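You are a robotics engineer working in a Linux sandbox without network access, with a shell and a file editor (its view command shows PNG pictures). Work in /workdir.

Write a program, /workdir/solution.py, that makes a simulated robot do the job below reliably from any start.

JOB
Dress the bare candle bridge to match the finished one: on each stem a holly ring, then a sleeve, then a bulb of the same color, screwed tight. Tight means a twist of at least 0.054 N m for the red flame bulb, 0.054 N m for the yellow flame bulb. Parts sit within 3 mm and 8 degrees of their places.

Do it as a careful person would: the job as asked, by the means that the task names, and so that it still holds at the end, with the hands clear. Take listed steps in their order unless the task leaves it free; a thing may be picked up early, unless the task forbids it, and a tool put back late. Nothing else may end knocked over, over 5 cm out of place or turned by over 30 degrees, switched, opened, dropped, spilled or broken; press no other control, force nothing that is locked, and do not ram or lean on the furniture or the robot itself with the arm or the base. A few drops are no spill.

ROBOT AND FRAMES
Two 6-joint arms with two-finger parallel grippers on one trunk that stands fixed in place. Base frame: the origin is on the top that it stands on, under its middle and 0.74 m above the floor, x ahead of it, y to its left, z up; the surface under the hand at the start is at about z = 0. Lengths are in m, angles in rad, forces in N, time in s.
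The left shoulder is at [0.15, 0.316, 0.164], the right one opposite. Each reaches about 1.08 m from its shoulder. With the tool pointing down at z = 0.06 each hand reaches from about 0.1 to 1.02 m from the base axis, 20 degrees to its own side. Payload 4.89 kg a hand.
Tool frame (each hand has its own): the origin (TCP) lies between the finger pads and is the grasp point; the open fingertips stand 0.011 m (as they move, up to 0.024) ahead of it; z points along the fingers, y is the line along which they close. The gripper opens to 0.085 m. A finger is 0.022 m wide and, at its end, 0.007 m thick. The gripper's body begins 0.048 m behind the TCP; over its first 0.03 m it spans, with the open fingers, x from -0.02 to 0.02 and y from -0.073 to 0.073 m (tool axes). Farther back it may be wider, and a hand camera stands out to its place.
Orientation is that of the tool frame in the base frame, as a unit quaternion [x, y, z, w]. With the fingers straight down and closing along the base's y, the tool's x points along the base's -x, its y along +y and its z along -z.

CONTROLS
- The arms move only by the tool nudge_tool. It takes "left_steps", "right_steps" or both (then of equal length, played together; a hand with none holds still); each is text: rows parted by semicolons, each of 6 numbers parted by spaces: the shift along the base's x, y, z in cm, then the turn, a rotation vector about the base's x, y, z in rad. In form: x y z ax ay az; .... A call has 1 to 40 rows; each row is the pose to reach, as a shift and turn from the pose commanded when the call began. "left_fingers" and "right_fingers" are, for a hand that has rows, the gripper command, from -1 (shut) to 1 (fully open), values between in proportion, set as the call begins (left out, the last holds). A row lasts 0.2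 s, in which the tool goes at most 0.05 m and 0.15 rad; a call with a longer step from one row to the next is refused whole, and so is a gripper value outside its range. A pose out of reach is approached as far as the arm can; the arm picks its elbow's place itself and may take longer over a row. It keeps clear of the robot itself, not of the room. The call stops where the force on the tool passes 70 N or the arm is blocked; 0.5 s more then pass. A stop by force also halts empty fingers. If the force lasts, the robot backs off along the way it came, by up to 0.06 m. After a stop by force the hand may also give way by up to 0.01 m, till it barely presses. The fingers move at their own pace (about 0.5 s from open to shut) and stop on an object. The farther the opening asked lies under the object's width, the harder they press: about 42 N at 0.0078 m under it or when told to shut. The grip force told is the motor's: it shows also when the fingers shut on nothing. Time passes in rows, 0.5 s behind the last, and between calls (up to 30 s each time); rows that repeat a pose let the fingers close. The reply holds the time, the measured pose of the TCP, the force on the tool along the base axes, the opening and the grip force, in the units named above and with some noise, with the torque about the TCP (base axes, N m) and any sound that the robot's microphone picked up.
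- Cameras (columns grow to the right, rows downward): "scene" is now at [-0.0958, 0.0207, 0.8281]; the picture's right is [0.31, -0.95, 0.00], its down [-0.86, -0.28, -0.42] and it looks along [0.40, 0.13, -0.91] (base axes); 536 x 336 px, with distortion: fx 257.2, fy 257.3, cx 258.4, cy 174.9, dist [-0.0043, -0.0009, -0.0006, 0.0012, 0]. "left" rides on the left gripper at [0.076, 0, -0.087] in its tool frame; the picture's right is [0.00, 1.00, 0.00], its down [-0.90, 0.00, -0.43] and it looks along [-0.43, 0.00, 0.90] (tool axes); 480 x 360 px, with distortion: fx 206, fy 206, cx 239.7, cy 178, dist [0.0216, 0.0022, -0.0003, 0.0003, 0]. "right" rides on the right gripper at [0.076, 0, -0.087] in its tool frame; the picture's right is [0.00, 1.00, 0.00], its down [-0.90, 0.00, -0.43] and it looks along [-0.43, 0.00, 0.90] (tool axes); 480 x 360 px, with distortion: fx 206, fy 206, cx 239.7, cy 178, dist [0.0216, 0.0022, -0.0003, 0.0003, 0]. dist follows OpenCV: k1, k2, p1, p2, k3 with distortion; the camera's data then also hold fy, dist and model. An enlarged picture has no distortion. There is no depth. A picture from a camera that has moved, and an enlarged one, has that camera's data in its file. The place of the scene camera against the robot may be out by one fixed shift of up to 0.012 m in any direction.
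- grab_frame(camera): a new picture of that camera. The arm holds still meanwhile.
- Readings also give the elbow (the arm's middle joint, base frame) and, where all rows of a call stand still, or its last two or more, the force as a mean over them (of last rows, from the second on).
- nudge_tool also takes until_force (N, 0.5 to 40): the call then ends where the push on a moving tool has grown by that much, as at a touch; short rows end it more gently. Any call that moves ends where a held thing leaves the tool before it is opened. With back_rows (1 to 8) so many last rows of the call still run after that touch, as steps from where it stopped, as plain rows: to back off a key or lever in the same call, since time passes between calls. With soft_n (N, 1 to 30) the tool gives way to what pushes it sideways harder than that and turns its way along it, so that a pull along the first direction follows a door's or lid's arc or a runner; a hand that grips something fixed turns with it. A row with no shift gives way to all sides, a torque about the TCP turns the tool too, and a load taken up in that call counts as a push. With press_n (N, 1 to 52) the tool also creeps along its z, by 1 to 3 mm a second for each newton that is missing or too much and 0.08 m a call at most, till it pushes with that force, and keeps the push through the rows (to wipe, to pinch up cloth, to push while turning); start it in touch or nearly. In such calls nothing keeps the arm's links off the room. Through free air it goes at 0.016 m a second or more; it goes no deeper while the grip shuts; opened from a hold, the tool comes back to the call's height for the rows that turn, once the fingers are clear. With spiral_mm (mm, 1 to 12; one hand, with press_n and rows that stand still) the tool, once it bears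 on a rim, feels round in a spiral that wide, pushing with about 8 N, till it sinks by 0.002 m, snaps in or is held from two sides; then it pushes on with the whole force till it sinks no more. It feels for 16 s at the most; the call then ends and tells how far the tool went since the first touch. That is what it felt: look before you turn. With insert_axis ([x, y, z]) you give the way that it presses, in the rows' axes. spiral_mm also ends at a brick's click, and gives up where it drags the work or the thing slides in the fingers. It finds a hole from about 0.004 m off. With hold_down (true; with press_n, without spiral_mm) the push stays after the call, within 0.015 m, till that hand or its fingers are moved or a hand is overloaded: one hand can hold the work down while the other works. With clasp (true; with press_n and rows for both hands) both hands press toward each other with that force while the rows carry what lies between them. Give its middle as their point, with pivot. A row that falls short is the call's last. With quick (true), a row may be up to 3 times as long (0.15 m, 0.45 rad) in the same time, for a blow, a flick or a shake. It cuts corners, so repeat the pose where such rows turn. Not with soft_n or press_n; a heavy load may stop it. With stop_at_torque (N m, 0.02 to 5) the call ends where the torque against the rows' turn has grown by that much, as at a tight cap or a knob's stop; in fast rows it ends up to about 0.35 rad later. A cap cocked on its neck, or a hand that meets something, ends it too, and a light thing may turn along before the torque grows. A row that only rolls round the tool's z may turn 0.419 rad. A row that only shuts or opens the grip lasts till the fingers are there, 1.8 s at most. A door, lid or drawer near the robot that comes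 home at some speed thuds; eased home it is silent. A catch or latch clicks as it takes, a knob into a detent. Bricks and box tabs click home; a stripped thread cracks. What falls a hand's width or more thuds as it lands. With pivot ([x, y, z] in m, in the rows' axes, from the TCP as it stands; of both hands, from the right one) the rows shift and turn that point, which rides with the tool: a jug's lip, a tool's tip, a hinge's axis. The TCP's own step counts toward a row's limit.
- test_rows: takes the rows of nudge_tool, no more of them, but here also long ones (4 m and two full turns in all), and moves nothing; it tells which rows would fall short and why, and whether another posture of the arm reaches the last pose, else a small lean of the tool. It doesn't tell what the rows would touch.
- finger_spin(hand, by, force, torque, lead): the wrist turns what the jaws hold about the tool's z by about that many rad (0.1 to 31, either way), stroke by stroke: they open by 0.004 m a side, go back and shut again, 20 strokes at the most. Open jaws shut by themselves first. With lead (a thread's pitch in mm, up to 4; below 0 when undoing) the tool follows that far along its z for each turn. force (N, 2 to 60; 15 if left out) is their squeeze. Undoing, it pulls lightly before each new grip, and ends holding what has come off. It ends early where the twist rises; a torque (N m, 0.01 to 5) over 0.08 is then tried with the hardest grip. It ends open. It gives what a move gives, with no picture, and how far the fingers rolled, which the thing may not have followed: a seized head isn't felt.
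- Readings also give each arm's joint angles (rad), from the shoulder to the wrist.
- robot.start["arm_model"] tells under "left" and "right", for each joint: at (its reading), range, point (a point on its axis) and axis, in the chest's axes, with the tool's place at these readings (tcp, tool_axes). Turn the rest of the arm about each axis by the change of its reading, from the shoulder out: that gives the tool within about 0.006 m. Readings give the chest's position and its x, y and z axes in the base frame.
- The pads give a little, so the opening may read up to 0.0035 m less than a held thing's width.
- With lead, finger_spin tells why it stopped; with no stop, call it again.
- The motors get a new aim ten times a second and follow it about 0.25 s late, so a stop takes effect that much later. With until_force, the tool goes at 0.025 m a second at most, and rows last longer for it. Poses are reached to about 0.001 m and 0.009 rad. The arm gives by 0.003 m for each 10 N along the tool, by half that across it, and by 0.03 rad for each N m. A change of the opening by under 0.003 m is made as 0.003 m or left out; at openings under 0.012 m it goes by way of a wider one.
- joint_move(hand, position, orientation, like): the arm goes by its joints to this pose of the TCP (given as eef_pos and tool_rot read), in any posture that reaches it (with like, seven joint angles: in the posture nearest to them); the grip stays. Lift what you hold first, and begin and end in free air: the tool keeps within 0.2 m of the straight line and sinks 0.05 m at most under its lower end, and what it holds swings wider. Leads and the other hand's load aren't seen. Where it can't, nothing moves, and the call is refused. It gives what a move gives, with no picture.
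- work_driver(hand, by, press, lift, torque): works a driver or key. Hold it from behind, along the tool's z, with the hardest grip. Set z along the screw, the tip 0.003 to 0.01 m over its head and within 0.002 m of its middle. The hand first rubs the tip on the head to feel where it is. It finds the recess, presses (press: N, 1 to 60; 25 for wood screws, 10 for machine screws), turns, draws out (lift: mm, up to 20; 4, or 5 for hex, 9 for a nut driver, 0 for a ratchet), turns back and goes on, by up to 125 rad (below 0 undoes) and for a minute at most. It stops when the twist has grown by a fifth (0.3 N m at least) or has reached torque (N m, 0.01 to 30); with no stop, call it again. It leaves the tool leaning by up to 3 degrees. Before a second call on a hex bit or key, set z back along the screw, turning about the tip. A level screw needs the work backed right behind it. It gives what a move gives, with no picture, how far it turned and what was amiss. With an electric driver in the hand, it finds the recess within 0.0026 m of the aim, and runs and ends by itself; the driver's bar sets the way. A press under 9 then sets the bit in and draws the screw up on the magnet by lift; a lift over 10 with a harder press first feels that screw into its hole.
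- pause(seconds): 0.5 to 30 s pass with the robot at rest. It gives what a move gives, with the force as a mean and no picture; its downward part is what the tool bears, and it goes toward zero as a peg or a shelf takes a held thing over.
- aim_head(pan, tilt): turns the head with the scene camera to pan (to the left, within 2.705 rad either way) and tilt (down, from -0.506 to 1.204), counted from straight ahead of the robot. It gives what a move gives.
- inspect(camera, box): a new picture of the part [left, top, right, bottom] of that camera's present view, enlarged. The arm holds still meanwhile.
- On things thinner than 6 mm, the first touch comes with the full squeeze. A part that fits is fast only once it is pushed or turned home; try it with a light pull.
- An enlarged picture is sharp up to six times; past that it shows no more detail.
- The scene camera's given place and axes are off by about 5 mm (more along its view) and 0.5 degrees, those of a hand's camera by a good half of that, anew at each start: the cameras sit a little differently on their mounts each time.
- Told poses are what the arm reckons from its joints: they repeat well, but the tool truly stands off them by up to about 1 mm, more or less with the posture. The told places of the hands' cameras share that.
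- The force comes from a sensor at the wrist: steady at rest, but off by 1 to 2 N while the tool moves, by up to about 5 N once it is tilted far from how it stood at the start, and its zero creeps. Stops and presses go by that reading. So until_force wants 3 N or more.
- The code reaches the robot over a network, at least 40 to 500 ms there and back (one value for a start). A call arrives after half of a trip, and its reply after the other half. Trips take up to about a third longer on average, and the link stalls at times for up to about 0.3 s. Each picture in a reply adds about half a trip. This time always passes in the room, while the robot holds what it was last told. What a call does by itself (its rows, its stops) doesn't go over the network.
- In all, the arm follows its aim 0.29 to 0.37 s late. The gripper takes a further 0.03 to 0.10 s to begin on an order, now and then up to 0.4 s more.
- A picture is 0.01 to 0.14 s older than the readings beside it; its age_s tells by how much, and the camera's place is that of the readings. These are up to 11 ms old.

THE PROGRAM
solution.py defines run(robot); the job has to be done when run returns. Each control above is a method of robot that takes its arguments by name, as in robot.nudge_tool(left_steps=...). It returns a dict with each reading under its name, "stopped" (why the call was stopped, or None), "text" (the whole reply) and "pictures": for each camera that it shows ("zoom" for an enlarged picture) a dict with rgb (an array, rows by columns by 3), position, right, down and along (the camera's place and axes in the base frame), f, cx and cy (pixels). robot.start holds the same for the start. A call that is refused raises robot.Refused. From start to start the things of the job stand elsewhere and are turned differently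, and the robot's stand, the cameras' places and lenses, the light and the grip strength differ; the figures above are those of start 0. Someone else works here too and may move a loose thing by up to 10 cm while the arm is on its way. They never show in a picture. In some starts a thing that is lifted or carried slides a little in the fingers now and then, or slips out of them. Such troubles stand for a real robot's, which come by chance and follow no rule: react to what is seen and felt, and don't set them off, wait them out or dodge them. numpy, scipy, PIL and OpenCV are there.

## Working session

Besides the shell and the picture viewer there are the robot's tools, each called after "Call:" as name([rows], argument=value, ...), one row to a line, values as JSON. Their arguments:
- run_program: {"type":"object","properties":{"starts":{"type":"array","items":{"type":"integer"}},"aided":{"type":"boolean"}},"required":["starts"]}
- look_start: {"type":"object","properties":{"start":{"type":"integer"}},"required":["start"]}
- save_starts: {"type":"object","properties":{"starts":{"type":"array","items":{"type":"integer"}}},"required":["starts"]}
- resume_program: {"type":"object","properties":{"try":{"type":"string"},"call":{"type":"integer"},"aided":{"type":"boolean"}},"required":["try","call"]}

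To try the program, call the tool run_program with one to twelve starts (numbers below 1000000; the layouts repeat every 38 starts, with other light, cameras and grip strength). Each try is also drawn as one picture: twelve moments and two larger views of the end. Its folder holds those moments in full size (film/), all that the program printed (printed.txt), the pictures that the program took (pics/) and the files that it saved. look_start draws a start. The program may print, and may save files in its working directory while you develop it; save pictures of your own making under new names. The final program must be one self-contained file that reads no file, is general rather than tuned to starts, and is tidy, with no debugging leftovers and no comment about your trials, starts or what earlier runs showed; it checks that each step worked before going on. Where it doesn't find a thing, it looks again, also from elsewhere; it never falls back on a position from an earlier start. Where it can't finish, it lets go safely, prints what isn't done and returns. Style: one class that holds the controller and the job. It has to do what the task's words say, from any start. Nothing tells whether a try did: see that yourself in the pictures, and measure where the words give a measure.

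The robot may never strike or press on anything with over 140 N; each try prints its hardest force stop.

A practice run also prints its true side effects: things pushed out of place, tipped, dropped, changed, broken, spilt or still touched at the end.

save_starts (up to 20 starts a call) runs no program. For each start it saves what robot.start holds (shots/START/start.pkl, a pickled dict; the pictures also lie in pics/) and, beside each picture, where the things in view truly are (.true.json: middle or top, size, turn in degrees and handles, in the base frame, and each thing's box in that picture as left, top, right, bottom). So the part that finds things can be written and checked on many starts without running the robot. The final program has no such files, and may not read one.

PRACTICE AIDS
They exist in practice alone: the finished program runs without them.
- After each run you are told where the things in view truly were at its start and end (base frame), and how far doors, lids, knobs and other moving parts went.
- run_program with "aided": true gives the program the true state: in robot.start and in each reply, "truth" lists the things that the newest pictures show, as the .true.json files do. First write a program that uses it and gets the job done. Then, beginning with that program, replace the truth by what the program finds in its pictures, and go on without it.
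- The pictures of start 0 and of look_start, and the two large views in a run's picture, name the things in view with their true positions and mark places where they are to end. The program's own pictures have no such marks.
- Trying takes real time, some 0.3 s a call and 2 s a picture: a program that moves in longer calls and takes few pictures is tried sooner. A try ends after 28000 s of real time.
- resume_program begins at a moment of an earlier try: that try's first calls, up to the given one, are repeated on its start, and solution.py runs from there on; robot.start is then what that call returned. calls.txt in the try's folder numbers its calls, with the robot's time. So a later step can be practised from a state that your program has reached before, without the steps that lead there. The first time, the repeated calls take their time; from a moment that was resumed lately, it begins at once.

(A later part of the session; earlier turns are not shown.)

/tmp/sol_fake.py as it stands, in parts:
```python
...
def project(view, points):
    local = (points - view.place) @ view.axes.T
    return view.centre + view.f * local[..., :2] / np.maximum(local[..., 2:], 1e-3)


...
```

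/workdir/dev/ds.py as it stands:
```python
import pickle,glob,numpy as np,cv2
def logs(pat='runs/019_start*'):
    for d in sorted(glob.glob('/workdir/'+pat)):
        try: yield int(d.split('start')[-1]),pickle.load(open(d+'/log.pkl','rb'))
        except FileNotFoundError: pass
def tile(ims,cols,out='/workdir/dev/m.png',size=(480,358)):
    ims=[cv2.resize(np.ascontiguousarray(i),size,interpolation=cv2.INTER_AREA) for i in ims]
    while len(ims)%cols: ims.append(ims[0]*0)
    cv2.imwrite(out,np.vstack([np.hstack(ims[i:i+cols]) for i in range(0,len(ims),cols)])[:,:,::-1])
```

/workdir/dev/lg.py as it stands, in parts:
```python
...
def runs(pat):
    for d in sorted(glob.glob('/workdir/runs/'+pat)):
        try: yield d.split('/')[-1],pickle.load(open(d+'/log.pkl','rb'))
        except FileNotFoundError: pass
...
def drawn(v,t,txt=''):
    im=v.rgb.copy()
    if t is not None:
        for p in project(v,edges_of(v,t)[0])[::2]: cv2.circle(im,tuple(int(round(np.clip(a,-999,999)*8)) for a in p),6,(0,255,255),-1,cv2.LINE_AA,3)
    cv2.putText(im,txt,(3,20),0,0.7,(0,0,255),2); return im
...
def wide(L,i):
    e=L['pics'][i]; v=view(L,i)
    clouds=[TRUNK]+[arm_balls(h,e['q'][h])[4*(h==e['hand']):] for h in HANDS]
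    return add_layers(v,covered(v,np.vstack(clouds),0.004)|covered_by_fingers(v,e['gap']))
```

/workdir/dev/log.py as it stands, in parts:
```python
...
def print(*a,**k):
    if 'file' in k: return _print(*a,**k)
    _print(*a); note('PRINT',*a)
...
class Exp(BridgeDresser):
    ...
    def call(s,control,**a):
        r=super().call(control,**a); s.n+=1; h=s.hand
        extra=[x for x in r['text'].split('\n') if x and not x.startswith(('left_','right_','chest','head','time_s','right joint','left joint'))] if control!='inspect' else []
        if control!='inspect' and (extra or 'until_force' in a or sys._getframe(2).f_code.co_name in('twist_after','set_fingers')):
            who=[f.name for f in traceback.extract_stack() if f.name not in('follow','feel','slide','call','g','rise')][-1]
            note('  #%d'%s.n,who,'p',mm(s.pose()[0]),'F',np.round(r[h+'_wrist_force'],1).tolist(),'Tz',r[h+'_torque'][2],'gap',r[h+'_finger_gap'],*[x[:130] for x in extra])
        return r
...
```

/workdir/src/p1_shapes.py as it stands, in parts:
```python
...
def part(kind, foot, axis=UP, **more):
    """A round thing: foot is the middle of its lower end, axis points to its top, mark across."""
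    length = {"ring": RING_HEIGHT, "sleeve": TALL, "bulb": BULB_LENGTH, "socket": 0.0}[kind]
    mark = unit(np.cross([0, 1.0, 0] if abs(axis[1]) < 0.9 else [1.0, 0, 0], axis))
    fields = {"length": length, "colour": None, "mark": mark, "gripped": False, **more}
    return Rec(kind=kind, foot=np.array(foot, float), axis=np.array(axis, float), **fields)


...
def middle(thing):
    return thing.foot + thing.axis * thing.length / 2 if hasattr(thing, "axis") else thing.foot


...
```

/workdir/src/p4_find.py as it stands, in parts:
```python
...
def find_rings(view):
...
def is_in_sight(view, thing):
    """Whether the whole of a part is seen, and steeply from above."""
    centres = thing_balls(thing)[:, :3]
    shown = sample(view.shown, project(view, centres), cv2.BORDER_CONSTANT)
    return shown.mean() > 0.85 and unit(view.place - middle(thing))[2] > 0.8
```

```bash
cd /workdir; cat src/p4_find.py; cat src/p3_view.py
```

```text
# ---------------------------------------------------------------- finding things in wide pictures

TABLE_LOW, TABLE_HIGH = np.array([-0.12, -0.6]), np.array([0.72, 0.6])


def circle(radius, height, count=12):
    return radius * level(np.arange(count) * 2 * np.pi / count) + height * UP


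def rectangle(half_length, half_width, height):
    along = np.linspace(-1, 1, max(4, int(half_length / 0.012))) * (half_length - 0.003)
    points = [(x, s * half_width) for s in (1, -1) for x in along]
    points += [(s * half_length, y * half_width) for s in (1, -1) for y in (-0.5, 0, 0.5)]
    return np.column_stack([points, np.full(len(points), height)])


def placed(points, poses):
    """Points of a model at each of the poses (x, y, yaw)."""
    along, across = (level(poses[:, 2:3] + angle) for angle in (0, np.pi / 2))
    feet = (poses * [1, 1, 0])[:, None]
    return feet + points[:, :1] * along + points[:, 1:2] * across + points[:, 2:] * UP


def evidence(views, layer, points, enough=0.75):
    """The mean of a layer over each row of points; it fades where few of them are in sight."""
    total = 0
    for view in views:
        image = np.dstack([view.layers[layer] * view.shown, view.shown]).astype(np.float32)
        total = total + sample(image, project(view, points), cv2.BORDER_CONSTANT)
    value, seen = np.moveaxis(total / np.maximum(total[..., 1:], 1), -1, 0).mean(-1)
    return value / np.maximum(seen, enough)


def contrast(views, layer, inside, outside):
    """A score for poses: the layer fills the inside, and the table lies round it."""
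    def score(poses):
        near, far = placed(inside, poses), placed(outside, poses)
        ground = np.minimum(1, evidence(views, "ground", far) / 0.35)
        return (evidence(views, layer, near) - evidence(views, layer, far)) * ground
    return score


def seeds(views, layer, points, spacing, yaws=(0.0,)):
    """Poses on a grid over the table at which these points show much of the layer."""
    x, y = np.mgrid[TABLE_LOW[0]:TABLE_HIGH[0]:spacing, TABLE_LOW[1]:TABLE_HIGH[1]:spacing]
    grid = np.column_stack([x.ravel(), y.ravel(), np.zeros(x.size)])
    grid = grid[evidence(views, layer, placed(points, grid)) > 0.45]
    return (grid[:, None] + np.outer(yaws, UP)).reshape(-1, 3)


def best_poses(score, poses, steps, least, apart):
    """The local bests of a score, refined from these poses, as (score, pose)."""
    found = []
    values = score(poses) if len(poses) else np.zeros(0)
    neighbours = np.array(np.meshgrid(*[[0, -1, 1]] * 3)).reshape(3, -1).T * steps
    while values.max(initial=0) > 0.7 * least:
        pose = poses[values.argmax()]
        values[np.linalg.norm((poses - pose)[:, :2], axis=1) < apart] = 0
        for scale in (1, 0.5, 0.5, 0.25, 0.25):
            trials = score(pose + scale * neighbours)
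            pose = pose + scale * neighbours[trials.argmax()]
        if trials.max() > least:
            found.append((float(trials.max()), pose))
    return found


def distinct(things):
    """Of things that would overlap, only the one with the best score."""

    def are_apart(a, b):
        columns = all(t.kind == "sleeve" and not is_lying(t) for t in (a, b))
        return distance_between(thing_balls(a), thing_balls(b)) > (0.008 if columns else -0.007)

    kept = []
    for thing in sorted(things, key=lambda t: -t.score):
        if all(are_apart(thing, other) for other in kept):
            kept.append(thing)
    return kept


def is_gone(view, thing):
    """Whether bare table shows where the thing should be."""
    share = 0.5 if thing.kind in KINDS else 0.25
    return evidence([view], "table", thing_balls(thing)[None, :, :3], 0.4)[0] > share


def find_fixtures(views, kind):
    """The two things that look most like a bridge, or like a board."""
    layer, size, height = ("bridge", BRIDGE_SIZE, 0.014) if kind == "bridge" else ("wood", BOARD_SIZE, 0.008)
    inside, outside = (
        np.vstack([rectangle(size[0] / 2 + d, size[1] / 2 + d, height) for d in offsets])
        for offsets in ((-0.002, -0.007), (0.005, 0.012)))
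    poses = seeds(views, layer, circle(0.44 * size[1], height, 8), 0.012, YAWS[:12])
    found = best_poses(contrast(views, layer, inside, outside), poses, [0.006, 0.006, 0.1], 0.4, 0.05)
    return distinct([fixture(kind, pose, score=value) for value, pose in found])[:2]


def holly_on(views, bridge):
    rings = [hoop(seated(bridge, index, "ring"), 0.01, 0.02, 12) for index in range(3)]
    return evidence(views, "holly", np.vstack(rings)[None])[0]


def bulb_colour(views, points):
    """The colour of the glass at these points, or None where there is none."""
    red, yellow = (evidence(views, layer, points[None])[0] for layer in ("lacquer", "gold"))
    return None if red + yellow < 0.4 else "red" if red > yellow else "yellow"


def find_rings(view):
    inside = np.vstack([circle(radius, 0.01) for radius in (0.012, 0.021)])
    outside = np.vstack([circle(0.031, 0.006, 16), circle(0.002, 0.008, 4)])
    score = contrast([view], "holly", inside, outside)
    poses = seeds([view], "holly", inside[::3], 0.007)
    return [part("ring", [*pose[:2], 0], score=value)
            for value, pose in best_poses(score, poses, [0.004, 0.004, 0], 0.45, 0.03)]


def find_bulbs(view):
    along = np.linspace(0.003, 0.051, 9)
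    radius = np.interp(along, *np.transpose(THREAD[:2] + GLASS))
    inside, outside = (
        np.array([(x - BULB_LENGTH / 2, s * r, BULB_RADIUS) for s in (1, -1) for x, r in zip(along, radii)])
        for radii in (radius - 0.0025, radius + 0.004))
    outside = np.vstack([outside, [(s * 0.034, y, BULB_RADIUS) for s in (1, -1) for y in (-0.003, 0, 0.003)]])
    poses = seeds([view], "glass", circle(0.004, BULB_RADIUS, 4), 0.005, YAWS)
    found = []
    for value, pose in best_poses(contrast([view], "glass", inside, outside), poses, [0.003, 0.003, 0.13], 0.6, 0.02):
        colour = bulb_colour([view], placed(inside[np.abs(inside[:, 0]) < 0.012], pose[None])[0])
        foot = [*pose[:2], BULB_RADIUS] - BULB_LENGTH / 2 * level(pose[2])
        found.append(part("bulb", foot, level(pose[2]), colour=colour, score=value))
    return found


def find_standing_sleeves(view):
    """Cream columns with a dark hole on top."""
    found = []
    for length in (SHORT, TALL):
        heights = np.linspace(0.006, length - 0.004, 6)
        rim, hole = circle(0.0102, length), circle(0.0045, length, 6)
        inside = np.vstack([[(0, y, z) for y in (-0.007, 0.007) for z in heights], rim])
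        outside = np.array([(0, y, z) for y in (-0.018, 0.018) for z in heights] + [
            (s * 0.018, y, z) for s, z in ((1, length), (-1, 0)) for y in (-0.005, 0, 0.005)])
        column = contrast([view], "cream", inside, outside)

        def score(poses):
            away = poses[:, :2] - view.place[:2]
            poses = np.column_stack([poses[:, :2], np.arctan2(away[:, 1], away[:, 0])])
            depth = evidence([view], "light", placed(rim, poses)) - evidence([view], "light", placed(hole, poses))
            return np.minimum(column(poses), 0.4 + depth) * np.clip(depth / 0.2, 0, 1) + 0.1 * np.tanh(depth)

        poses = seeds([view], "cream", inside[::3], 0.004)
        found += [part("sleeve", [*pose[:2], 0], length=length, score=value)
                  for value, pose in best_poses(score, poses, [0.002, 0.002, 0], 0.6, 0.02)]
    return distinct(found)


def find_lying_sleeves(view):
    found = []
    poses = seeds([view], "cream", circle(0.008, SLEEVE_RADIUS, 6), 0.006, YAWS[:12])
    for length in (SHORT, TALL):
        inside, outside = (rectangle(length / 2 + d, SLEEVE_RADIUS + d, SLEEVE_RADIUS) for d in (-0.004, 0.006))
        score = contrast([view], "cream", inside, outside)
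        for value, pose in best_poses(score, poses, [0.003, 0.003, 0.13], 0.65, 0.025):
            foot = [*pose[:2], SLEEVE_RADIUS] - length / 2 * level(pose[2])
            found.append(part("sleeve", foot, level(pose[2]), length=length, score=value))
    return distinct(found)


def is_in_sight(view, thing):
    """Whether the whole of a part is seen, and steeply from above."""
    centres = thing_balls(thing)[:, :3]
    shown = sample(view.shown, project(view, centres), cv2.BORDER_CONSTANT)
    return shown.mean() > 0.85 and unit(view.place - middle(thing))[2] > 0.8


# ---------------------------------------------------------------- pictures


def make_view(picture, mount=np.zeros(6)):
    """A picture with its camera; mount corrects the camera's told place and axes."""
    told = Rotation.from_matrix([picture["right"], picture["down"], picture["along"]]).as_matrix()
    tool_axes = told.T @ CAMERA_AXES
    return Rec(
        picture=picture, rgb=picture["rgb"], f=picture["f"], centre=np.array([picture["cx"], picture["cy"]]),
        place=picture["position"] + told.T @ mount[:3], axes=turn(mount[3:]) @ told,
        tool_place=picture["position"] - tool_axes @ CAMERA_PLACE, tool_axes=tool_axes)


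def project(view, points):
    local = (points - view.place) @ view.axes.T
    return view.centre + view.f * local[..., :2] / np.maximum(local[..., 2:], 1e-3)


def on_plane(view, pixels, height):
    """Where the rays through these pixels meet a level plane."""
    flat = (np.asarray(pixels) - view.centre) / view.f
    rays = np.concatenate([flat, np.ones_like(flat[..., :1])], -1) @ view.axes
    return view.place + rays * (height - view.place[2]) / np.minimum(rays[..., 2:], -0.05)


def sample(image, pixels, border=cv2.BORDER_REPLICATE):
    flat = pixels.reshape(-1, 2).astype(np.float32)
    maps = np.pad(flat, ((0, -len(flat) % 512), (0, 0))).reshape(-1, 512, 2)
    values = cv2.remap(image, maps, None, cv2.INTER_LINEAR, borderMode=border)
    return values.reshape((-1,) + image.shape[2:])[:len(flat)].reshape(pixels.shape[:-1] + image.shape[2:])


def covered(view, cloud, margin=0.0):
    """Which pixels these balls cover."""
    mask = np.zeros(view.rgb.shape[:2], np.uint8)
    offsets = cloud[:, :3] - view.place
    depths, distances = offsets @ view.axes[2], np.linalg.norm(offsets, axis=1)
    radii = view.f * (cloud[:, 3] + margin) * np.sqrt(distances / np.maximum(depths, 1e-3) ** 3)
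    shown = depths > 0.45 * distances
    for (column, row), radius in zip(project(view, cloud[shown, :3]), radii[shown]):
        cv2.circle(mask, (int(column), int(row)), int(radius) + 1, 1, -1)
    return mask > 0


def covered_by_fingers(view, gap):
    mask = np.zeros(view.rgb.shape[:2], np.uint8)
    corners = np.array(np.meshgrid([-1, 1], [-1, 1], [-1, 1])).reshape(3, -1).T
    for centre, half in list(zip(*gripper_boxes(gap)))[5:]:
        points = view.tool_place + (centre + corners * (half + 0.002)) @ view.tool_axes.T
        cv2.fillConvexPoly(mask, cv2.convexHull(project(view, points).astype(np.int32)), 1)
    return mask > 0


def log_colours(view, blur=0.7):
    """Per pixel: the logarithms of red over green, of blue over green, and of green."""
    logs = np.log(cv2.GaussianBlur(view.rgb.astype(np.float32), (0, 0), blur) + 8)
    return np.dstack([logs[..., 0] - logs[..., 1], logs[..., 2] - logs[..., 1], logs[..., 1]])


def band(values, low, high, soft):
    """1 between low and high, falling to 0 over about soft at either side."""
    return np.clip(np.minimum(values - low, high - values) / soft + 0.5, 0, 1)


def tints(view):
    """How much redder, bluer and lighter each pixel is than the pale green table round it."""
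    maps = log_colours(view)
    small = maps[::4, ::4]
    green = (small[..., 0] < 0.04) & (small[..., 1] < -0.03) & (small[..., 1] > -0.6)
    green &= small[..., 2] > np.percentile(small[..., 2], 80) - 0.9
    table = np.median(small[green] if green.any() else small.reshape(-1, 3), axis=0)
    for tolerance in ([0.06, 0.2, 0.7], [0.03, 0.07, 0.35]):
        weight = np.all(np.abs(small - table) < tolerance, axis=-1).astype(np.float32)
        total = cv2.GaussianBlur(weight, (0, 0), 9)[..., None] + 0.01
        table = (cv2.GaussianBlur(small * weight[..., None], (0, 0), 9) + 0.01 * table) / total
    return (maps - cv2.resize(table, maps.shape[1::-1])).transpose(2, 0, 1)


def add_layers(view, hidden=False):
    """Gives the view one map for each material, and the pixels that can be trusted."""
    red, blue, light = tints(view)
    wood = band(red, 0.13, 0.48, 0.03) * band(blue, -0.48, -0.09, 0.04)
    table = band(red, -0.06, 0.05, 0.03) * band(blue, -0.14, 0.14, 0.05) * band(light, -9, 0.2, 0.08)
    cream = band(red + 0.3 * np.clip(light - 0.12, 0, 0.15), 0.05, 0.22, 0.03) * band(blue, -0.22, 0.25, 0.05)
    lacquer = band(red, 0.45, 9, 0.15) * band(blue, -0.35, 9, 0.15)
    gold = band(red, 0.1, 9, 0.05) * band(blue, -9, -0.45, 0.15)
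    holly = band(red, -9, -0.07, 0.06) * band(light, -9, -0.2, 0.1)
    view.layers = {
        "ground": np.maximum(table, wood), "table": table * band(light, -0.6, 9, 0.1),
        "cream": cream * (1 - wood),
        "holly": holly, "wood": wood, "lacquer": lacquer, "gold": gold, "light": light,
        "glass": np.minimum(lacquer + gold, 1), "bridge": np.minimum(lacquer + 0.6 * holly, 1),
    }
    view.shown = np.ones_like(red) * ~np.asarray(hidden)
    return view
```

```bash
cd /workdir; sed -i "s/not in('follow','feel'/not in('play','follow','feel'/; s/sys._getframe(2).f_code.co_name in('twist_after','set_fingers')/sys._getframe(min(3,len(traceback.extract_stack())-1)).f_code.co_name in('twist_after','set_fingers')/" dev/log.py
cat > dev/t42.py <<'E'
import sys; sys.argv=['x']
exec(open('/workdir/dev/lg.py').read())
(_,L),=runs('028_start13'); ims=[]
ring=part('ring',[0.336,0.413,0])
for i,e in enumerate(L['pics']):
    if e['wide'] and 230<e['t']<420:
        v=wide(L,i); p=project(v,middle(ring))
        if (p>0).all() and (p<v.rgb.shape[1::-1]).all():
            print(i,p,is_in_sight(v,ring),[(t.foot,round(t.score,2)) for t in find_rings(v)])
            ims.append(drawn(v,None,str(i)))
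tile(ims[:6],3)
E
python3 dev/t42.py; tail -8 src/p4_find.py; sed -n '/^def find_parts/,/^$/p' src/*.py
```

```text
49 [426.4456 303.1065] False [(array([0.333, 0.411, 0.   ]), 1.0)]
50 [443.9183 189.7186] True [(array([0.335, 0.41 , 0.   ]), 1.0)]
53 [236.1168 188.9806] True [(array([0.337, 0.413, 0.   ]), 1.0)]
67 [466.5191 308.2346] False [(array([0.331, 0.413, 0.   ]), 0.99)]
68 [457.4413 252.2471] False [(array([0.334, 0.41 , 0.   ]), 1.0)]
70 [315.6908   5.3126] False [(array([0.342, 0.411, 0.   ]), 0.95)]
71 [285.7616 198.3392] True [(array([0.335, 0.413, 0.   ]), 1.0)]
75 [471.0176 316.539 ] False [(array([0.332, 0.411, 0.   ]), 0.98)]
76 [454.8984 262.3484] False [(array([0.333, 0.41 , 0.   ]), 1.0)]
78 [315.6411  22.25  ] True [(array([0.339, 0.412, 0.   ]), 1.0)]
79 [292.3801 208.5624] True [(array([0.335, 0.413, 0.   ]), 1.0)]
93 [452.8182 275.4183] False [(array([0.332, 0.413, 0.   ]), 1.0)]
94 [477.8595 160.4706] False [(array([0.331, 0.412, 0.   ]), 0.67)]
97 [265.9998 159.9706] True [(array([0.337, 0.413, 0.   ]), 1.0)]
101 [433.8767 284.6347] False [(array([0.333, 0.412, 0.   ]), 1.0)]
102 [453.6275 169.7383] True [(array([0.335, 0.41 , 0.   ]), 1.0)]
105 [244.3876 171.1433] True [(array([0.337, 0.413, 0.   ]), 1.0)]

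def is_in_sight(view, thing):
    """Whether the whole of a part is seen, and steeply from above."""
    centres = thing_balls(thing)[:, :3]
    shown = sample(view.shown, project(view, centres), cv2.BORDER_CONSTANT)
    return shown.mean() > 0.85 and unit(view.place - middle(thing))[2] > 0.8


def find_parts(view):
    """The loose parts in a view; their scores favour a view from straight above."""
    guesses = find_rings(view) + find_bulbs(view) + find_standing_sleeves(view) + find_lying_sleeves(view)
    found = []
    for guess in filter(lambda thing: is_in_sight(view, thing), guesses):
        thing = grounded(view, measure_loose(view, guess))
        if thing.score > 0.4:
            steepness = unit(view.place - middle(thing))[2]
            found.append(changed(thing, score=(guess.score + thing.score) / 2 * steepness))
    return distinct(found)
```

View /workdir/dev/m.png

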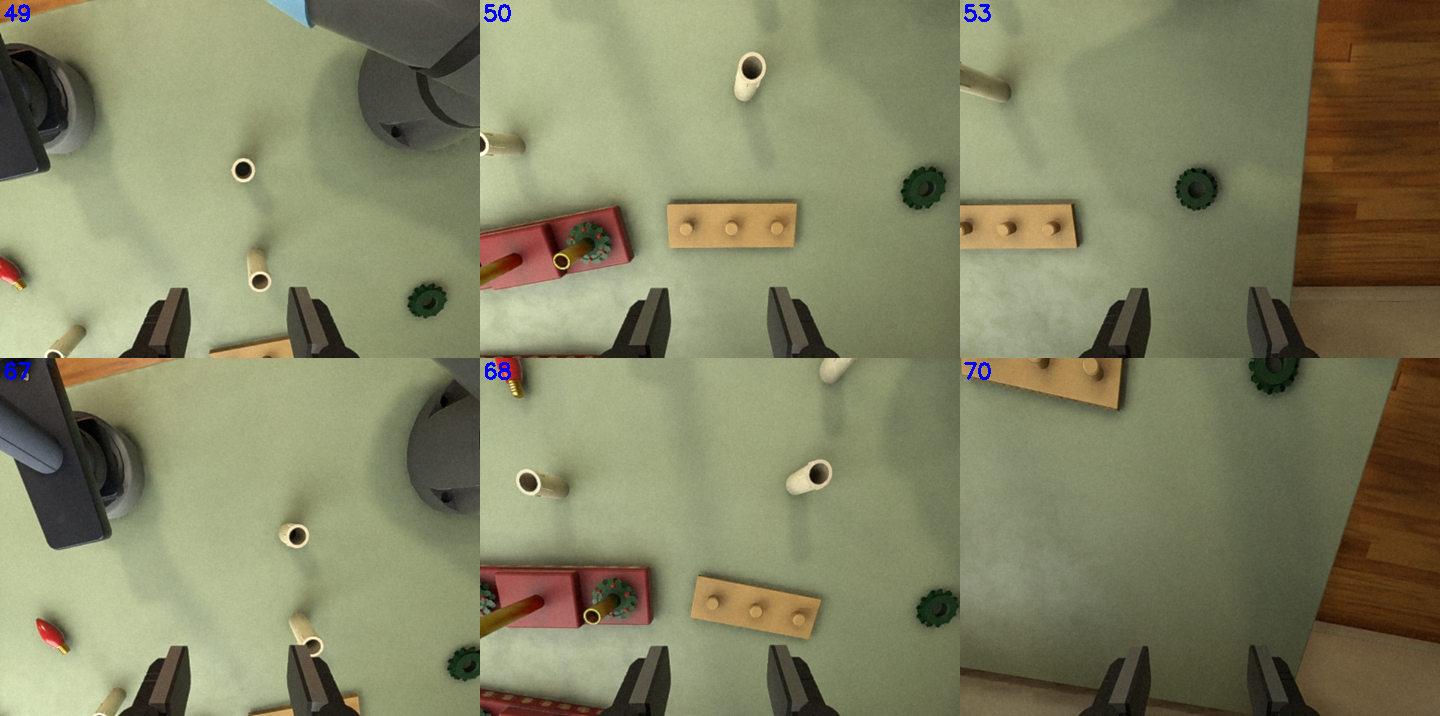

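```bash
cd /workdir; sed -n '60,200p' src/p1_shapes.py; cat src/p4b_measure.py
```

```text
def tool_down(yaw, lean=0.0):
    """Tool axes with the camera behind the heading yaw and the fingers leaning toward it."""
    return turn(yaw * UP) @ turn([0, -lean, 0]) @ np.diag([-1.0, 1.0, -1.0])


def part(kind, foot, axis=UP, **more):
    """A round thing: foot is the middle of its lower end, axis points to its top, mark across."""
    length = {"ring": RING_HEIGHT, "sleeve": TALL, "bulb": BULB_LENGTH, "socket": 0.0}[kind]
    mark = unit(np.cross([0, 1.0, 0] if abs(axis[1]) < 0.9 else [1.0, 0, 0], axis))
    fields = {"length": length, "colour": None, "mark": mark, "gripped": False, **more}
    return Rec(kind=kind, foot=np.array(foot, float), axis=np.array(axis, float), **fields)


def fixture(kind, pose, **more):
    """A board or a bridge at (x, y, yaw); fitted lists the kinds of part on each stem."""
    fields = {"fitted": [[], [], []], **more}
    return Rec(kind=kind, foot=np.array([pose[0], pose[1], 0.0]), yaw=pose[2], **fields)


def middle(thing):
    return thing.foot + thing.axis * thing.length / 2 if hasattr(thing, "axis") else thing.foot


def is_lying(thing):
    return abs(thing.axis[2]) < 0.7


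def stem_top(bridge, index):
    return bridge.foot + STEM_OFFSETS[index] * level(bridge.yaw) + STEM_TOPS[index] * UP


def seated(bridge, index, kind):
    """A part as it is to sit on one of the stems."""
    top = stem_top(bridge, index)
    foot = np.array([*top[:2], STEM_FEET[index]])
    if kind == "sleeve":
        return part(kind, foot + RING_HEIGHT * UP, length=(SHORT, TALL, SHORT)[index])
    return part(kind, foot if kind == "ring" else top - THREAD_END * UP)


def hoop(thing, height, radius, count=48):
    """Points on a circle round a part's axis."""
    across = level(np.arange(count) * 2 * np.pi / count)[:, :2]
    across = across @ [thing.mark, np.cross(thing.axis, thing.mark)]
    return thing.foot + height * thing.axis + radius * across


def balls(centres, radius):
    centres = np.atleast_2d(centres)
    return np.column_stack([centres, np.broadcast_to(radius, len(centres))])


def rod_balls(start, end, radius, spacing=0.008):
    count = int(np.linalg.norm(np.subtract(end, start)) / spacing) + 2
    return balls(np.linspace(start, end, count), radius)


def slab_balls(thing, size, radius=0.005):
    """Balls that cover the top of a box standing on the table."""
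    spans = [np.linspace(-1, 1, int(s / 0.011) + 1) * (s / 2 - 0.003) for s in size[:2]]
    along, across = (g.reshape(-1, 1) for g in np.meshgrid(*spans))
    top = thing.foot + (size[2] - 0.003) * UP
    return balls(top + along * level(thing.yaw) + across * level(thing.yaw + np.pi / 2), radius)


def thing_balls(thing):
    """A thing as rows of (x, y, z, radius), for clearance checks."""
    if thing.kind == "socket":
        return balls(thing.foot, STEM_RADIUS)
    if thing.kind == "ring":
        return balls(hoop(thing, RING_HEIGHT / 2, RING_RADIUS - 0.007, 14), 0.0075)
    if thing.kind == "sleeve":
        ends = [thing.foot + s * thing.axis for s in (0.008, thing.length - 0.008)]
        return rod_balls(*ends, 0.0125)
    if thing.kind == "bulb":
        heights = np.array([0.005, 0.014, 0.024, 0.034, 0.044, 0.052])[:, None]
        return balls(thing.foot + heights * thing.axis, [0.006, 0.008, 0.011, 0.011, 0.008, 0.005])
    if thing.kind == "board":
        pegs = [thing.foot + s * level(thing.yaw) + 0.019 * UP for s in (-0.053, 0, 0.053)]
        return np.vstack([slab_balls(thing, BOARD_SIZE), balls(pegs, 0.008)])
    clouds = [slab_balls(thing, BRIDGE_SIZE), slab_balls(thing, STEP_SIZE)]
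    for index, kinds in enumerate(thing.fitted):
        top = stem_top(thing, index)
        clouds.append(rod_balls([*top[:2], STEM_FEET[index]], top - 0.006 * UP, STEM_RADIUS))
        clouds += [thing_balls(seated(thing, index, kind)) for kind in kinds]
    return np.vstack(clouds)


def outline_balls(thing):
    """A thing as balls that also cover its sides, for what it hides in a picture."""
    cloud = thing_balls(thing)
    low = cloud[cloud[:, 2] < 0.05]
    return np.vstack([cloud] + [low * [1, 1, share, 1] for share in (0.15, 0.55)])


def changed(thing, **fields):
    return Rec(**{**vars(thing), **fields})


def moved(thing, shift, axes=np.eye(3)):
    """A copy of a part, turned by axes and then shifted."""
    return changed(thing, foot=shift + axes @ thing.foot, axis=axes @ thing.axis, mark=axes @ thing.mark)


def turned(thing, axes):
    """A copy of a part, turned about its middle."""
    return moved(thing, middle(thing) - axes @ middle(thing), axes)


def flipped(thing):
    return turned(thing, turn(np.pi * thing.mark))


def distance_between(cloud, other):
    spans = np.linalg.norm(cloud[:, None, :3] - other[:, :3], axis=-1)
    return (spans - cloud[:, 3:] - other[:, 3]).min()


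# ---------------------------------------------------------------- measuring things in close pictures

# How the logarithms of red, green and blue change outward across a clear edge of each sort.
ANY_CHANGE = np.zeros(3)
LIGHTER = np.array([2.0, 2.0, 0.5])
LESS_WARM = np.array([-2.5, 1.0, 1.5])
LESS_GOLD = np.array([0.0, -2.0, 2.0])
LESS_RED = np.array([-1.5, 1.5, 0.0])
LESS_CREAM = np.array([-15.0, 13.5, 0.0])
# A held bulb's foot is this much farther out and higher up than its glossy outline suggests.
BULB_BIAS = np.array([0.0018, -0.0009])


def convex_edge(view, corners, change):
    """Points along the outline of these corners, with its outward normals in the picture."""
    pixels = project(view, corners)
    order = cv2.convexHull(pixels.astype(np.float32), returnPoints=False)[:, 0]
    order = np.append(order, order[0])
    sides = np.diff(pixels[order], axis=0)
    marks = np.concatenate([[0], np.cumsum(np.linalg.norm(sides, axis=1))])
    along = np.arange(0, marks[-1], 4.0)
    points = np.column_stack([np.interp(along, marks, c) for c in corners[order].T])
    normals = unit(sides[np.searchsorted(marks, along, "right") - 1] @ [[0, -1], [1, 0]])
    return Rec(points=points, pixels=project(view, points), normals=normals, change=change)


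def outside_by(edge, pixels):
    return dot(pixels[:, None] - edge.pixels, edge.normals).max(1)


def edges_of(view, thing):
    """The edges that a part shows in a view, as rows of points, normals and colour changes."""

    def round_edge(profile, change):
        return convex_edge(view, np.vstack([hoop(thing, *row) for row in profile]), change)

    if thing.kind == "bulb":
        edges = [round_edge(THREAD, LESS_GOLD), round_edge(NECK, LESS_WARM), round_edge(GLASS, LESS_WARM)]
        for edge in edges:
            edge.shown = np.all([outside_by(other, edge.pixels) > -0.5 for other in edges], axis=0)
        if thing.gripped:
            # The lower glass mirrors the fingers, so the thread counts twice in its place.
            edges[2].shown &= (edges[2].points - thing.foot) @ thing.axis > BULB_WAIST + 0.004
            edges[1] = edges[0]
    elif thing.kind == "ring":
        berries = hoop(thing, BERRY_HEIGHT, BERRY_CIRCLE, 6)
        facing = BERRY_RADIUS * level(YAWS) @ view.axes
        edges = [convex_edge(view, berry + facing, LESS_RED) for berry in berries]
        if thing.gripped:
            rims = [round_edge([(height, RING_BORE)], ANY_CHANGE) for height in (0, RING_HEIGHT)]
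            for rim, other in (rims, rims[::-1]):
                rim.shown = outside_by(other, rim.pixels) < 0
            edges += rims
    elif thing.kind == "socket":
        edges = [round_edge([(0, SOCKET_BORE)], LIGHTER), round_edge([(0, SOCKET_RIM)], ANY_CHANGE)]
    elif unit(view.place - middle(thing)) @ thing.axis > (0.97 if thing.gripped else 0.8):
        edges = [round_edge([(thing.length, SLEEVE_BORE)], LIGHTER),
                 round_edge([(thing.length, SLEEVE_RADIUS)], ANY_CHANGE),
                 round_edge([(0, SLEEVE_BORE)], ANY_CHANGE)]
        edges[2].shown = outside_by(edges[0], edges[2].pixels) < -3
    else:
        edges = [round_edge([(0, SLEEVE_RADIUS), (thing.length, SLEEVE_RADIUS)], LESS_CREAM)]
        if thing.gripped:
            edges.append(round_edge([(thing.length, SLEEVE_BORE)], LIGHTER))
    rows = [np.hstack([e.points, e.normals, np.tile(e.change, (len(e.points), 1))])[getattr(e, "shown", ...)]
            for e in edges]
    return np.split(np.vstack(rows), [3, 5], axis=1)


def edge_strength(logs, pixels, normals, changes, width):
    """How clearly (up to 1) the expected edges lie at these pixels."""
    step = sample(logs, pixels + width * normals) - sample(logs, pixels - width * normals)
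    return np.tanh(np.where(changes.any(-1), dot(step, changes), 2 * np.linalg.norm(step, axis=-1)))


def shifts(*vectors):
    return [np.concatenate([v, np.zeros(3)]) for v in vectors]


def turns(*vectors):
    return [np.concatenate([np.zeros(3), v]) for v in vectors]


def swings(thing, *vectors):
    """Turns about a part's top end."""
    return [np.concatenate([np.cross(thing.length / 2 * thing.axis, v), v]) for v in vectors]


def displaced(points, centre, twists):
    """The points after each of the twists (a shift, and a turn about the centre)."""
    return (points - centre) @ turn(twists[:, 3:]).transpose(0, 2, 1) + centre + twists[:, None, :3]


def fit_edges(view, thing, wide, fine=()):
    """Moves a part till its edges match the picture; its score is the share that then does.

    wide and fine are the ways in which it may be off, each as large as is likely; along the wide
    ones it is searched for.
    """
    moves, centre = np.array([*wide, *fine]), middle(thing)
    colours = view.rgb.astype(np.float32)
    logs = np.log(colours + 15)
    millimetre = 0.001 * view.f / ((thing.foot - view.place) @ view.axes[2])

    def posed(amounts):
        twist = amounts @ moves
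        return moved(turned(thing, turn(twist[3:])), twist[:3])

    count = round(5000 ** (1 / len(wide))) // 2 * 2 + 1
    grid = np.array(np.meshgrid(*[np.linspace(-2.5, 2.5, count)] * len(wide))).reshape(len(wide), -1).T
    grid = np.pad(grid, ((0, 0), (0, len(fine))))
    points, normals, changes = (rows[::len(rows) // 90 + 1] for rows in edges_of(view, thing))
    blur = max(1.0, 2000 * millimetre * np.linalg.norm(moves[:len(wide), :3], axis=1).min(
        where=moves[:len(wide), :3].any(1), initial=1) / count)
    pixels = project(view, displaced(points, centre, grid @ moves))
    scores = edge_strength(cv2.GaussianBlur(logs, (0, 0), blur), pixels, normals, changes, blur).mean(-1)
    amounts = grid[np.argmax(scores - 0.002 * dot(grid, grid))]

    colours, logs = (cv2.GaussianBlur(image, (0, 0), 0.8) for image in (colours, logs))
    tolerance = max(0.6, 0.12 * millimetre)
    for reach in np.maximum(3 * tolerance, np.array([2.5, 1.5, 0.8, 0.5]) * blur):
        now = posed(amounts)
        points, normals, changes = edges_of(view, now)
        pixels, across = project(view, points), np.linspace(-reach, reach, 25)[:, None]
        line = pixels + across[..., None] * normals
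        rise = np.linalg.norm(sample(colours, line + normals) - sample(colours, line - normals), axis=-1)
        strength = edge_strength(logs, line, normals, changes, 2.0)
        rise *= np.clip(strength / 0.2, 0, 1)
        peak = np.maximum(rise - 0.7 * rise.max(0), 0) * (np.abs(across - across[rise.argmax(0), 0]) < 2.1)
        offsets = (peak * across).sum(0) / (peak.sum(0) + 1e-9)
        found = (rise.max(0) > 4) & (np.abs(offsets) < 0.9 * reach)
        slopes = 100 * dot(project(view, displaced(points, middle(now), moves / 100)) - pixels, normals)
        step = np.zeros(len(moves))
        for spread in np.geomspace(reach, tolerance, 6):
            weights = found / (spread**2 + (step @ slopes - offsets) ** 2) * 40 / len(found)
            step = np.linalg.solve((slopes * weights) @ slopes.T + np.eye(len(moves)),
                                   slopes @ (weights * offsets) - amounts)
        amounts = amounts + step
    return changed(posed(amounts), score=np.mean(found & (np.abs(step @ slopes - offsets) < 1.5 * tolerance)))


def at_height(view, thing, point, height):
    """The part, slid along the line of sight till this point of it has the given height."""
    return moved(thing, on_plane(view, project(view, point), height) - point)


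def grounded(view, thing):
    """The part set on the table, if it was measured to be nearly there."""
    height = {"sleeve": SLEEVE_RADIUS, "bulb": BULB_RADIUS}.get(thing.kind, 0) * is_lying(thing)
    point = middle(thing) if is_lying(thing) else thing.foot + thing.length * thing.axis
    height += 0 if is_lying(thing) else thing.length
    return at_height(view, thing, point, height) if point[2] < height + 0.005 else thing


def measure_socket(view, top, doubt=0.003):
    depth = shifts(1.5 * doubt * unit(top - view.place))
    rough = fit_edges(view, part("socket", top), shifts(*doubt * np.eye(3)[:2]), depth)
    socket = fit_edges(view, part("socket", at_height(view, rough, rough.foot, top[2]).foot),
                       shifts(*0.0006 * np.eye(3)[:2]) + depth)
    return at_height(view, socket, socket.foot, top[2])


def drips(view, sleeve, start):
    """How strongly a lying sleeve is streaked along its length, from this height on."""
    across = unit(np.cross(sleeve.axis, view.place - sleeve.foot))
    angles = np.linspace(-0.95, 0.95, 48)[:, None, None]
    surface = SLEEVE_RADIUS * (np.sin(angles) * across + np.cos(angles) * np.cross(across, sleeve.axis))
    points = sleeve.foot + surface + np.linspace(start, start + 0.008, 12)[:, None] * sleeve.axis
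    shades = sample(log_colours(view)[..., 2], project(view, points)).mean(1)
    return np.std(shades[4:] + shades[:-4] - 2 * shades[2:-2])


def measure_loose(view, thing, doubt=0.004, sure=False):
    """The pose of a part on the table; unless sure, also which way round or how long it is."""
    sideways, ray = shifts(*doubt * np.eye(3)[:2]), unit(middle(thing) - view.place)
    if thing.kind == "ring":
        return fit_edges(view, thing, sideways + turns(0.21 * UP), shifts(0.003 * ray) + turns(*0.02 * np.eye(3)[:2]))
    if is_lying(thing):
        wide = sideways + turns(30 * doubt * UP)
        fine = shifts(0.003 * ray) + turns(0.02 * unit(np.cross(UP, thing.axis)))
        guesses = [thing]
        if not sure and thing.kind == "bulb":
            guesses.append(flipped(thing))
        elif not sure:
            other = SHORT + TALL - thing.length
            guesses.append(changed(thing, length=other, foot=middle(thing) - other / 2 * thing.axis))
        best = max((fit_edges(view, guess, wide, fine) for guess in guesses), key=lambda t: t.score)
        if not sure and thing.kind == "sleeve" and drips(view, best, 0.002) > drips(view, flipped(best), 0.002):
            return flipped(best)
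        return best
    top = thing.foot + thing.length * thing.axis
    ray = unit(top - view.place)
    tilts = turns(*0.004 * np.eye(3)[:2])
    if sure:
        return fit_edges(view, thing, sideways, shifts(0.001 * ray) + tilts)
    best = fit_edges(view, thing, sideways + shifts(0.013 * ray), tilts)
    top = best.foot + best.length * best.axis
    length = SHORT if top[2] < (SHORT + TALL) / 2 + 0.005 else TALL
    return changed(best, length=length, foot=top - length * best.axis)


def measure_held(view, thing):
    """The pose of a part that may have slid between the fingers."""
    x, y, z = view.tool_axes.T
    ray = unit(middle(thing) - view.place)
    if thing.kind == "ring":
        wide = shifts(0.003 * np.cross(ray, y), 0.001 * y) + turns(0.21 * thing.axis)
        fine = shifts(0.003 * ray) + turns(0.08 * y, 0.04 * np.cross(y, thing.axis))
    else:
        wide = shifts(0.003 * x, 0.003 * z) + turns(0.06 * y)
        fine = shifts(0.001 * y) + turns(0.02 * x, 0.02 * z)
    seen = fit_edges(view, changed(thing, gripped=True), wide, fine)
    if thing.kind == "sleeve" and -ray @ seen.axis > 0.97:
        wide = swings(seen, 0.04 * y, 0.008 * np.cross(y, seen.axis))
        seen = max(seen, fit_edges(view, seen, wide, shifts(*0.001 * np.eye(3))), key=lambda t: t.score)
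    if thing.kind == "bulb":
        seen = moved(seen, BULB_BIAS @ [unit(z - (z @ seen.axis) * seen.axis), seen.axis])
    return changed(seen, gripped=False)


def measure_fitted(view, thing):
    """The pose of a part on a stem."""
    sideways = shifts(*0.002 * np.eye(3)[:2])
    third = turns(0.21 * UP) if thing.kind == "ring" else shifts(0.004 * UP)
    return fit_edges(view, thing, sideways + third, shifts(0.003 * UP) + turns(*0.03 * np.eye(3)[:2]))


def find_parts(view):
    """The loose parts in a view; their scores favour a view from straight above."""
    guesses = find_rings(view) + find_bulbs(view) + find_standing_sleeves(view) + find_lying_sleeves(view)
    found = []
    for guess in filter(lambda thing: is_in_sight(view, thing), guesses):
        thing = grounded(view, measure_loose(view, guess))
        if thing.score > 0.4:
            steepness = unit(view.place - middle(thing))[2]
            found.append(changed(thing, score=(guess.score + thing.score) / 2 * steepness))
    return distinct(found)
```

```bash
cd /workdir; grep -B7 -A1 "PRINT Trying" runs/028_start8/log.txt | cut -c1-170; echo; grep -B3 -A8 "is none" runs/028_start21/log.txt | cut -c1-170; echo; grep -v "  #\|  part\|  fit" runs/028_start11/log.txt | cut -c1-120 | awk '{printf "%s | ", $0} END {print ""}' | sed 's/  */ /g' | cut -c1-3500
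```

```text
 141.4   mount [0.3, 1.2, -3.5, 3.4, -6.5, -0.8] bare [355.1, -66.6, 0.0]
 141.4 #57 examine left ('ring', None, 0.012, [241.6, 382.0, 6.0], [-0.0, -0.0, 1.0])
 147.7   fit examine ring pic 35 score 0.96 at [241.4, 385.7, 7.6] dfoot [0.2, 1.0, 1.6] daxis 0.8 z 1.000
 147.7 #60 pick left ('ring', None, 0.012, [241.4, 385.7, 6.0], [0.01, -0.01, 1.0])
 152.6   fit pick ring pic 36 score 0.98 at [241.5, 385.9, 6.9] dfoot [0.1, 0.2, 0.9] daxis 0.2 z 1.000
 155.5   #63 play p [247.3, 386.1, 36.7] F [1.7, -1.1, -0.3] Tz -0.07 gap 0.0592
 157.3   #64 play p [247.2, 385.8, 24.2] F [2.1, -0.9, 0.0] Tz -0.06 gap 0.0592
 164.1 PRINT Trying again: the fingers did not get hold of the ring.
 164.1 #68 examine left ('ring', None, 0.012, [299.7, 270.0, 6.0], [0.01, -0.01, 1.0])
--
 358.8   #168 play p [354.3, 18.3, 137.5] F [1.6, -2.2, 0.5] Tz -0.2 gap 0.0228
 358.8   depth 10.7 True off 0.1
 361.9   #169 play p [354.4, 18.3, 95.2] F [1.6, -1.4, -0.5] Tz -0.14 gap 0.0228
 363.9   #170 play p [354.5, 18.2, 88.3] F [2.2, -1.8, 0.4] Tz -0.19 gap 0.0228 stopped in row 7 (left hand): the force on the tool changed by as much as was asked; the c
 367.2   fit slip_on sleeve pic 66 score 0.79 at [353.8, 18.6, 67.5] dfoot [-0.7, 0.8, 1.5] daxis 0.5 z 1.000
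 367.2 #173 examine left ('sleeve', None, 0.085, [485.4, 9.6, 42.5], [0.0, 0.0, 1.0])
 371.6   fit examine sleeve pic 68 score 0.33 at [486.8, 9.4, 3.1] dfoot [2.7, -1.2, -26.9] daxis 0.2 z 1.000
 371.6 PRINT Trying again: what looked like a sleeve is none.
 371.6 PRINT Trying again: no sleeve that is still needed was found within reach.
 371.6 #176 survey left

 736.1 PRINT The bulb on stem 3 is tight at 0.11 N m.
 736.1 #264 examine left ('bulb', 'yellow', 0.057, [321.9, 550.6, 11.0], [-1.0, 0.09, -0.01])
 742.0   fit examine bulb pic 87 score 0.14 at [318.0, 555.2, 11.3] dfoot [-4.2, 2.1, 0.3] daxis 5.0 z -0.007
 742.0 PRINT Trying again: what looked like a bulb is none.
 742.0 PRINT Trying again: no bulb that is still needed was found within reach.
 742.0 #267 survey left
 781.2 #288 check_stems right
 788.0   fit check_stems bulb pic 98 score 0.12 at [420.7, -48.8, 157.9] dfoot [-0.4, 1.2, -0.1] daxis 0.6 z 1.000
 788.0   bare [421.2, -49.6, 0.0] 2.69 9 fin [610.5, -81.0, 0.0] 0.68 ['red', 'yellow', 'red'] boards 2
 788.0   part bulb yellow 0.057 [410.7, -299.8, 11.0] [-0.53, -0.85, -0.0] 0.92
 788.0   part sleeve None 0.085 [323.9, -376.4, 11.7] [-0.0, 1.0, -0.0] 0.54
 788.0   part sleeve None 0.06000000000000001 [296.3, -388.6, 11.7] [-0.01, 1.0, -0.0] 0.53

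 0.0 #0 survey left | 73.2 bare [247.5, -75.0, 0.0] 2.04 0.84 fin [615.0, -81.0, 0.0] 0.64 ['red', 'yellow', 'red'] boards 2 | 73.2 #24 calibrate right | 100.7 mount [-3.0, 0.8, 1.9, 2.7, -1.3, -0.3] bare [248.0, -75.4, 0.0] | 110.1 #41 calibrate left | 135.3 mount [-1.3, -0.4, 2.2, -0.3, 0.2, 0.2] bare [248.5, -75.0, 0.0] | 135.3 #58 examine left ('ring', None, 0.012, [229.0, 180.5, 6.0], [0.0, 0.0, 1.0]) | 142.0 #61 pick left ('ring', None, 0.012, [229.9, 179.9, 6.0], [0.01, -0.01, 1.0]) | 157.0 #68 slip_on left 0 | 161.9 #71 lower_onto left | 169.2 depth 11.4 True off 0.5 | 178.7 #79 examine left ('ring', None, 0.012, [214.1, 270.3, 6.0], [0.0, -0.01, 1.0]) | 184.2 #82 pick left ('ring', None, 0.012, [213.8, 271.1, 6.0], [0.01, -0.01, 1.0]) | 199.1 #89 slip_on left 2 | 205.6 #92 lower_onto left | 213.2 depth 11.2 True off -0.2 | 222.6 #100 examine left ('ring', None, 0.012, [396.1, -166.0, 6.0], [-0.0, -0.0, 1.0]) | 227.0 #103 pick left ('ring', None, 0.012, [398.9, -167.6, 6.0], [0.01, -0.0, 1.0]) | 242.4 #110 slip_on left 1 | 246.1 #113 lower_onto left | 253.7 depth 10.8 True off 0.1 | 264.1 #121 examine left ('sleeve', None, 0.06, [122.9, 278.5, 30.0], [0.0, 0.0, 1.0]) | 270.3 #124 pick left ('sleeve', None, 0.06, [124.1, 276.9, 30.0], [-0.0, 0.0, 1.0]) | 285.1 #131 slip_on left 0 | 290.3 #134 lower_onto left | 297.8 depth 11.4 True off -0.2 | 306.3 #142 examine left ('sleeve', None, 0.085, [111.7, 188.9, 42.5], [0.0, -0.0, 1.0]) | 311.6 #145 pick left ('sleeve', None, 0.085, [111.6, 188.9, 42.5], [0.01, -0.01, 1.0]) | 326.2 #152 slip_on left 1 | 330.5 #155 lower_onto left | 337.8 depth 10.5 True off -0.4 | 347.2 #163 examine left ('sleeve', None, 0.06, [435.3, 10.6, 30.0], [-0.0, 0.0, 1.0]) | 351.7 #166 pick left ('sleeve', None, 0.06, [434.1, 12.7, 30.0], [0.0, 0.0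, 1.0]) | 366.4 #173 slip_on left 2 | 370.5 #176 lower_onto left | 377.9 depth 11.0 True off 0.0 | 386.3 #184 examine left ('bulb', 'red', 0.057, [435.5, -278.9, 11.0], [-0.29, 0.96, -0.0]) | 391.7 #187 pick left ('bulb', 'red', 0.057, [433.5, -275.2, 11.0], [-0.29, 0.96, 0.01]) | 409.2 #194 stand_in left 0 | 415.6 #197 lower_onto left | 422.4 depth 5.0 True off 0.8 | 426.0 #202 tighten left 0 | 537.8 PRINT The bulb on stem 1 is tight at 0.18 N m. | 537.8 #220 examine left ('bulb', 'red', 0.057, [190.7, -286.5, 11.0], [-0.33, -0.95, -0.0]) | 544.3 #223 pick left ('bulb', 'red', 0.057, [193.3, -289.4, 11.0], [-0.32, -0.95, -0.01]) | 563.2 #230 set_down left | 577.6 #236 examine left ('bulb', 'red', 0.057, [184.9, -245.0, 10.7], [-0.5, -0.86, -0.0]) | 582.5 #239 pick left ('bulb', 'red', 0.057, [183.5, -248.8, 11.0], [-0.5, -0.86, -0.0]) | 598.0 #246 set_down left | 612.3 #252 examine left ('bulb', 'red', 0.057, [185.1, -244.6, 10.5], [-0.5, -0.87, 0.01]) | 617.1 #255 pick left ('bulb', 'red', 0.057, [182.9, -248.2, 11.0], [-0.5, -0.87, -0.0]) | 632.8 #262 set_down left | 647.0 #268 examine left ('bulb', 'red', 0.057, [184.7, -245.4, 11.1], [-0.49, -0.87, 0.0]) | 651.8 #271 pick left ('bulb', 'red', 0.057, [182.9, -249.0, 11.0], [-0.49, -0.87, -0.0]) | 667.3 #278 set_down left | 681.8 #284 examine left ('bulb', 'red', 0.057, [184.4, -245.2, 10.4], [-0.47, -0.88, 0.0]) | 686.6 #287 pick left ('bulb', 'red', 0.057, [182.0, -249.4, 11.0], [-0.47, -0.88, -0.0]) | 702.4 #294 set_down left | 716.9 #300 examine left ('bulb', 'red', 0.057, [185.4, -245.2, 11.0], [-0.47, -0.88, 0.0]) | 721.7 #303 pick left ('bulb', 'red', 0.057, [183.4, -248.3, 11.0], [-0.47, -0.88, -0.0]) | 737.
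```

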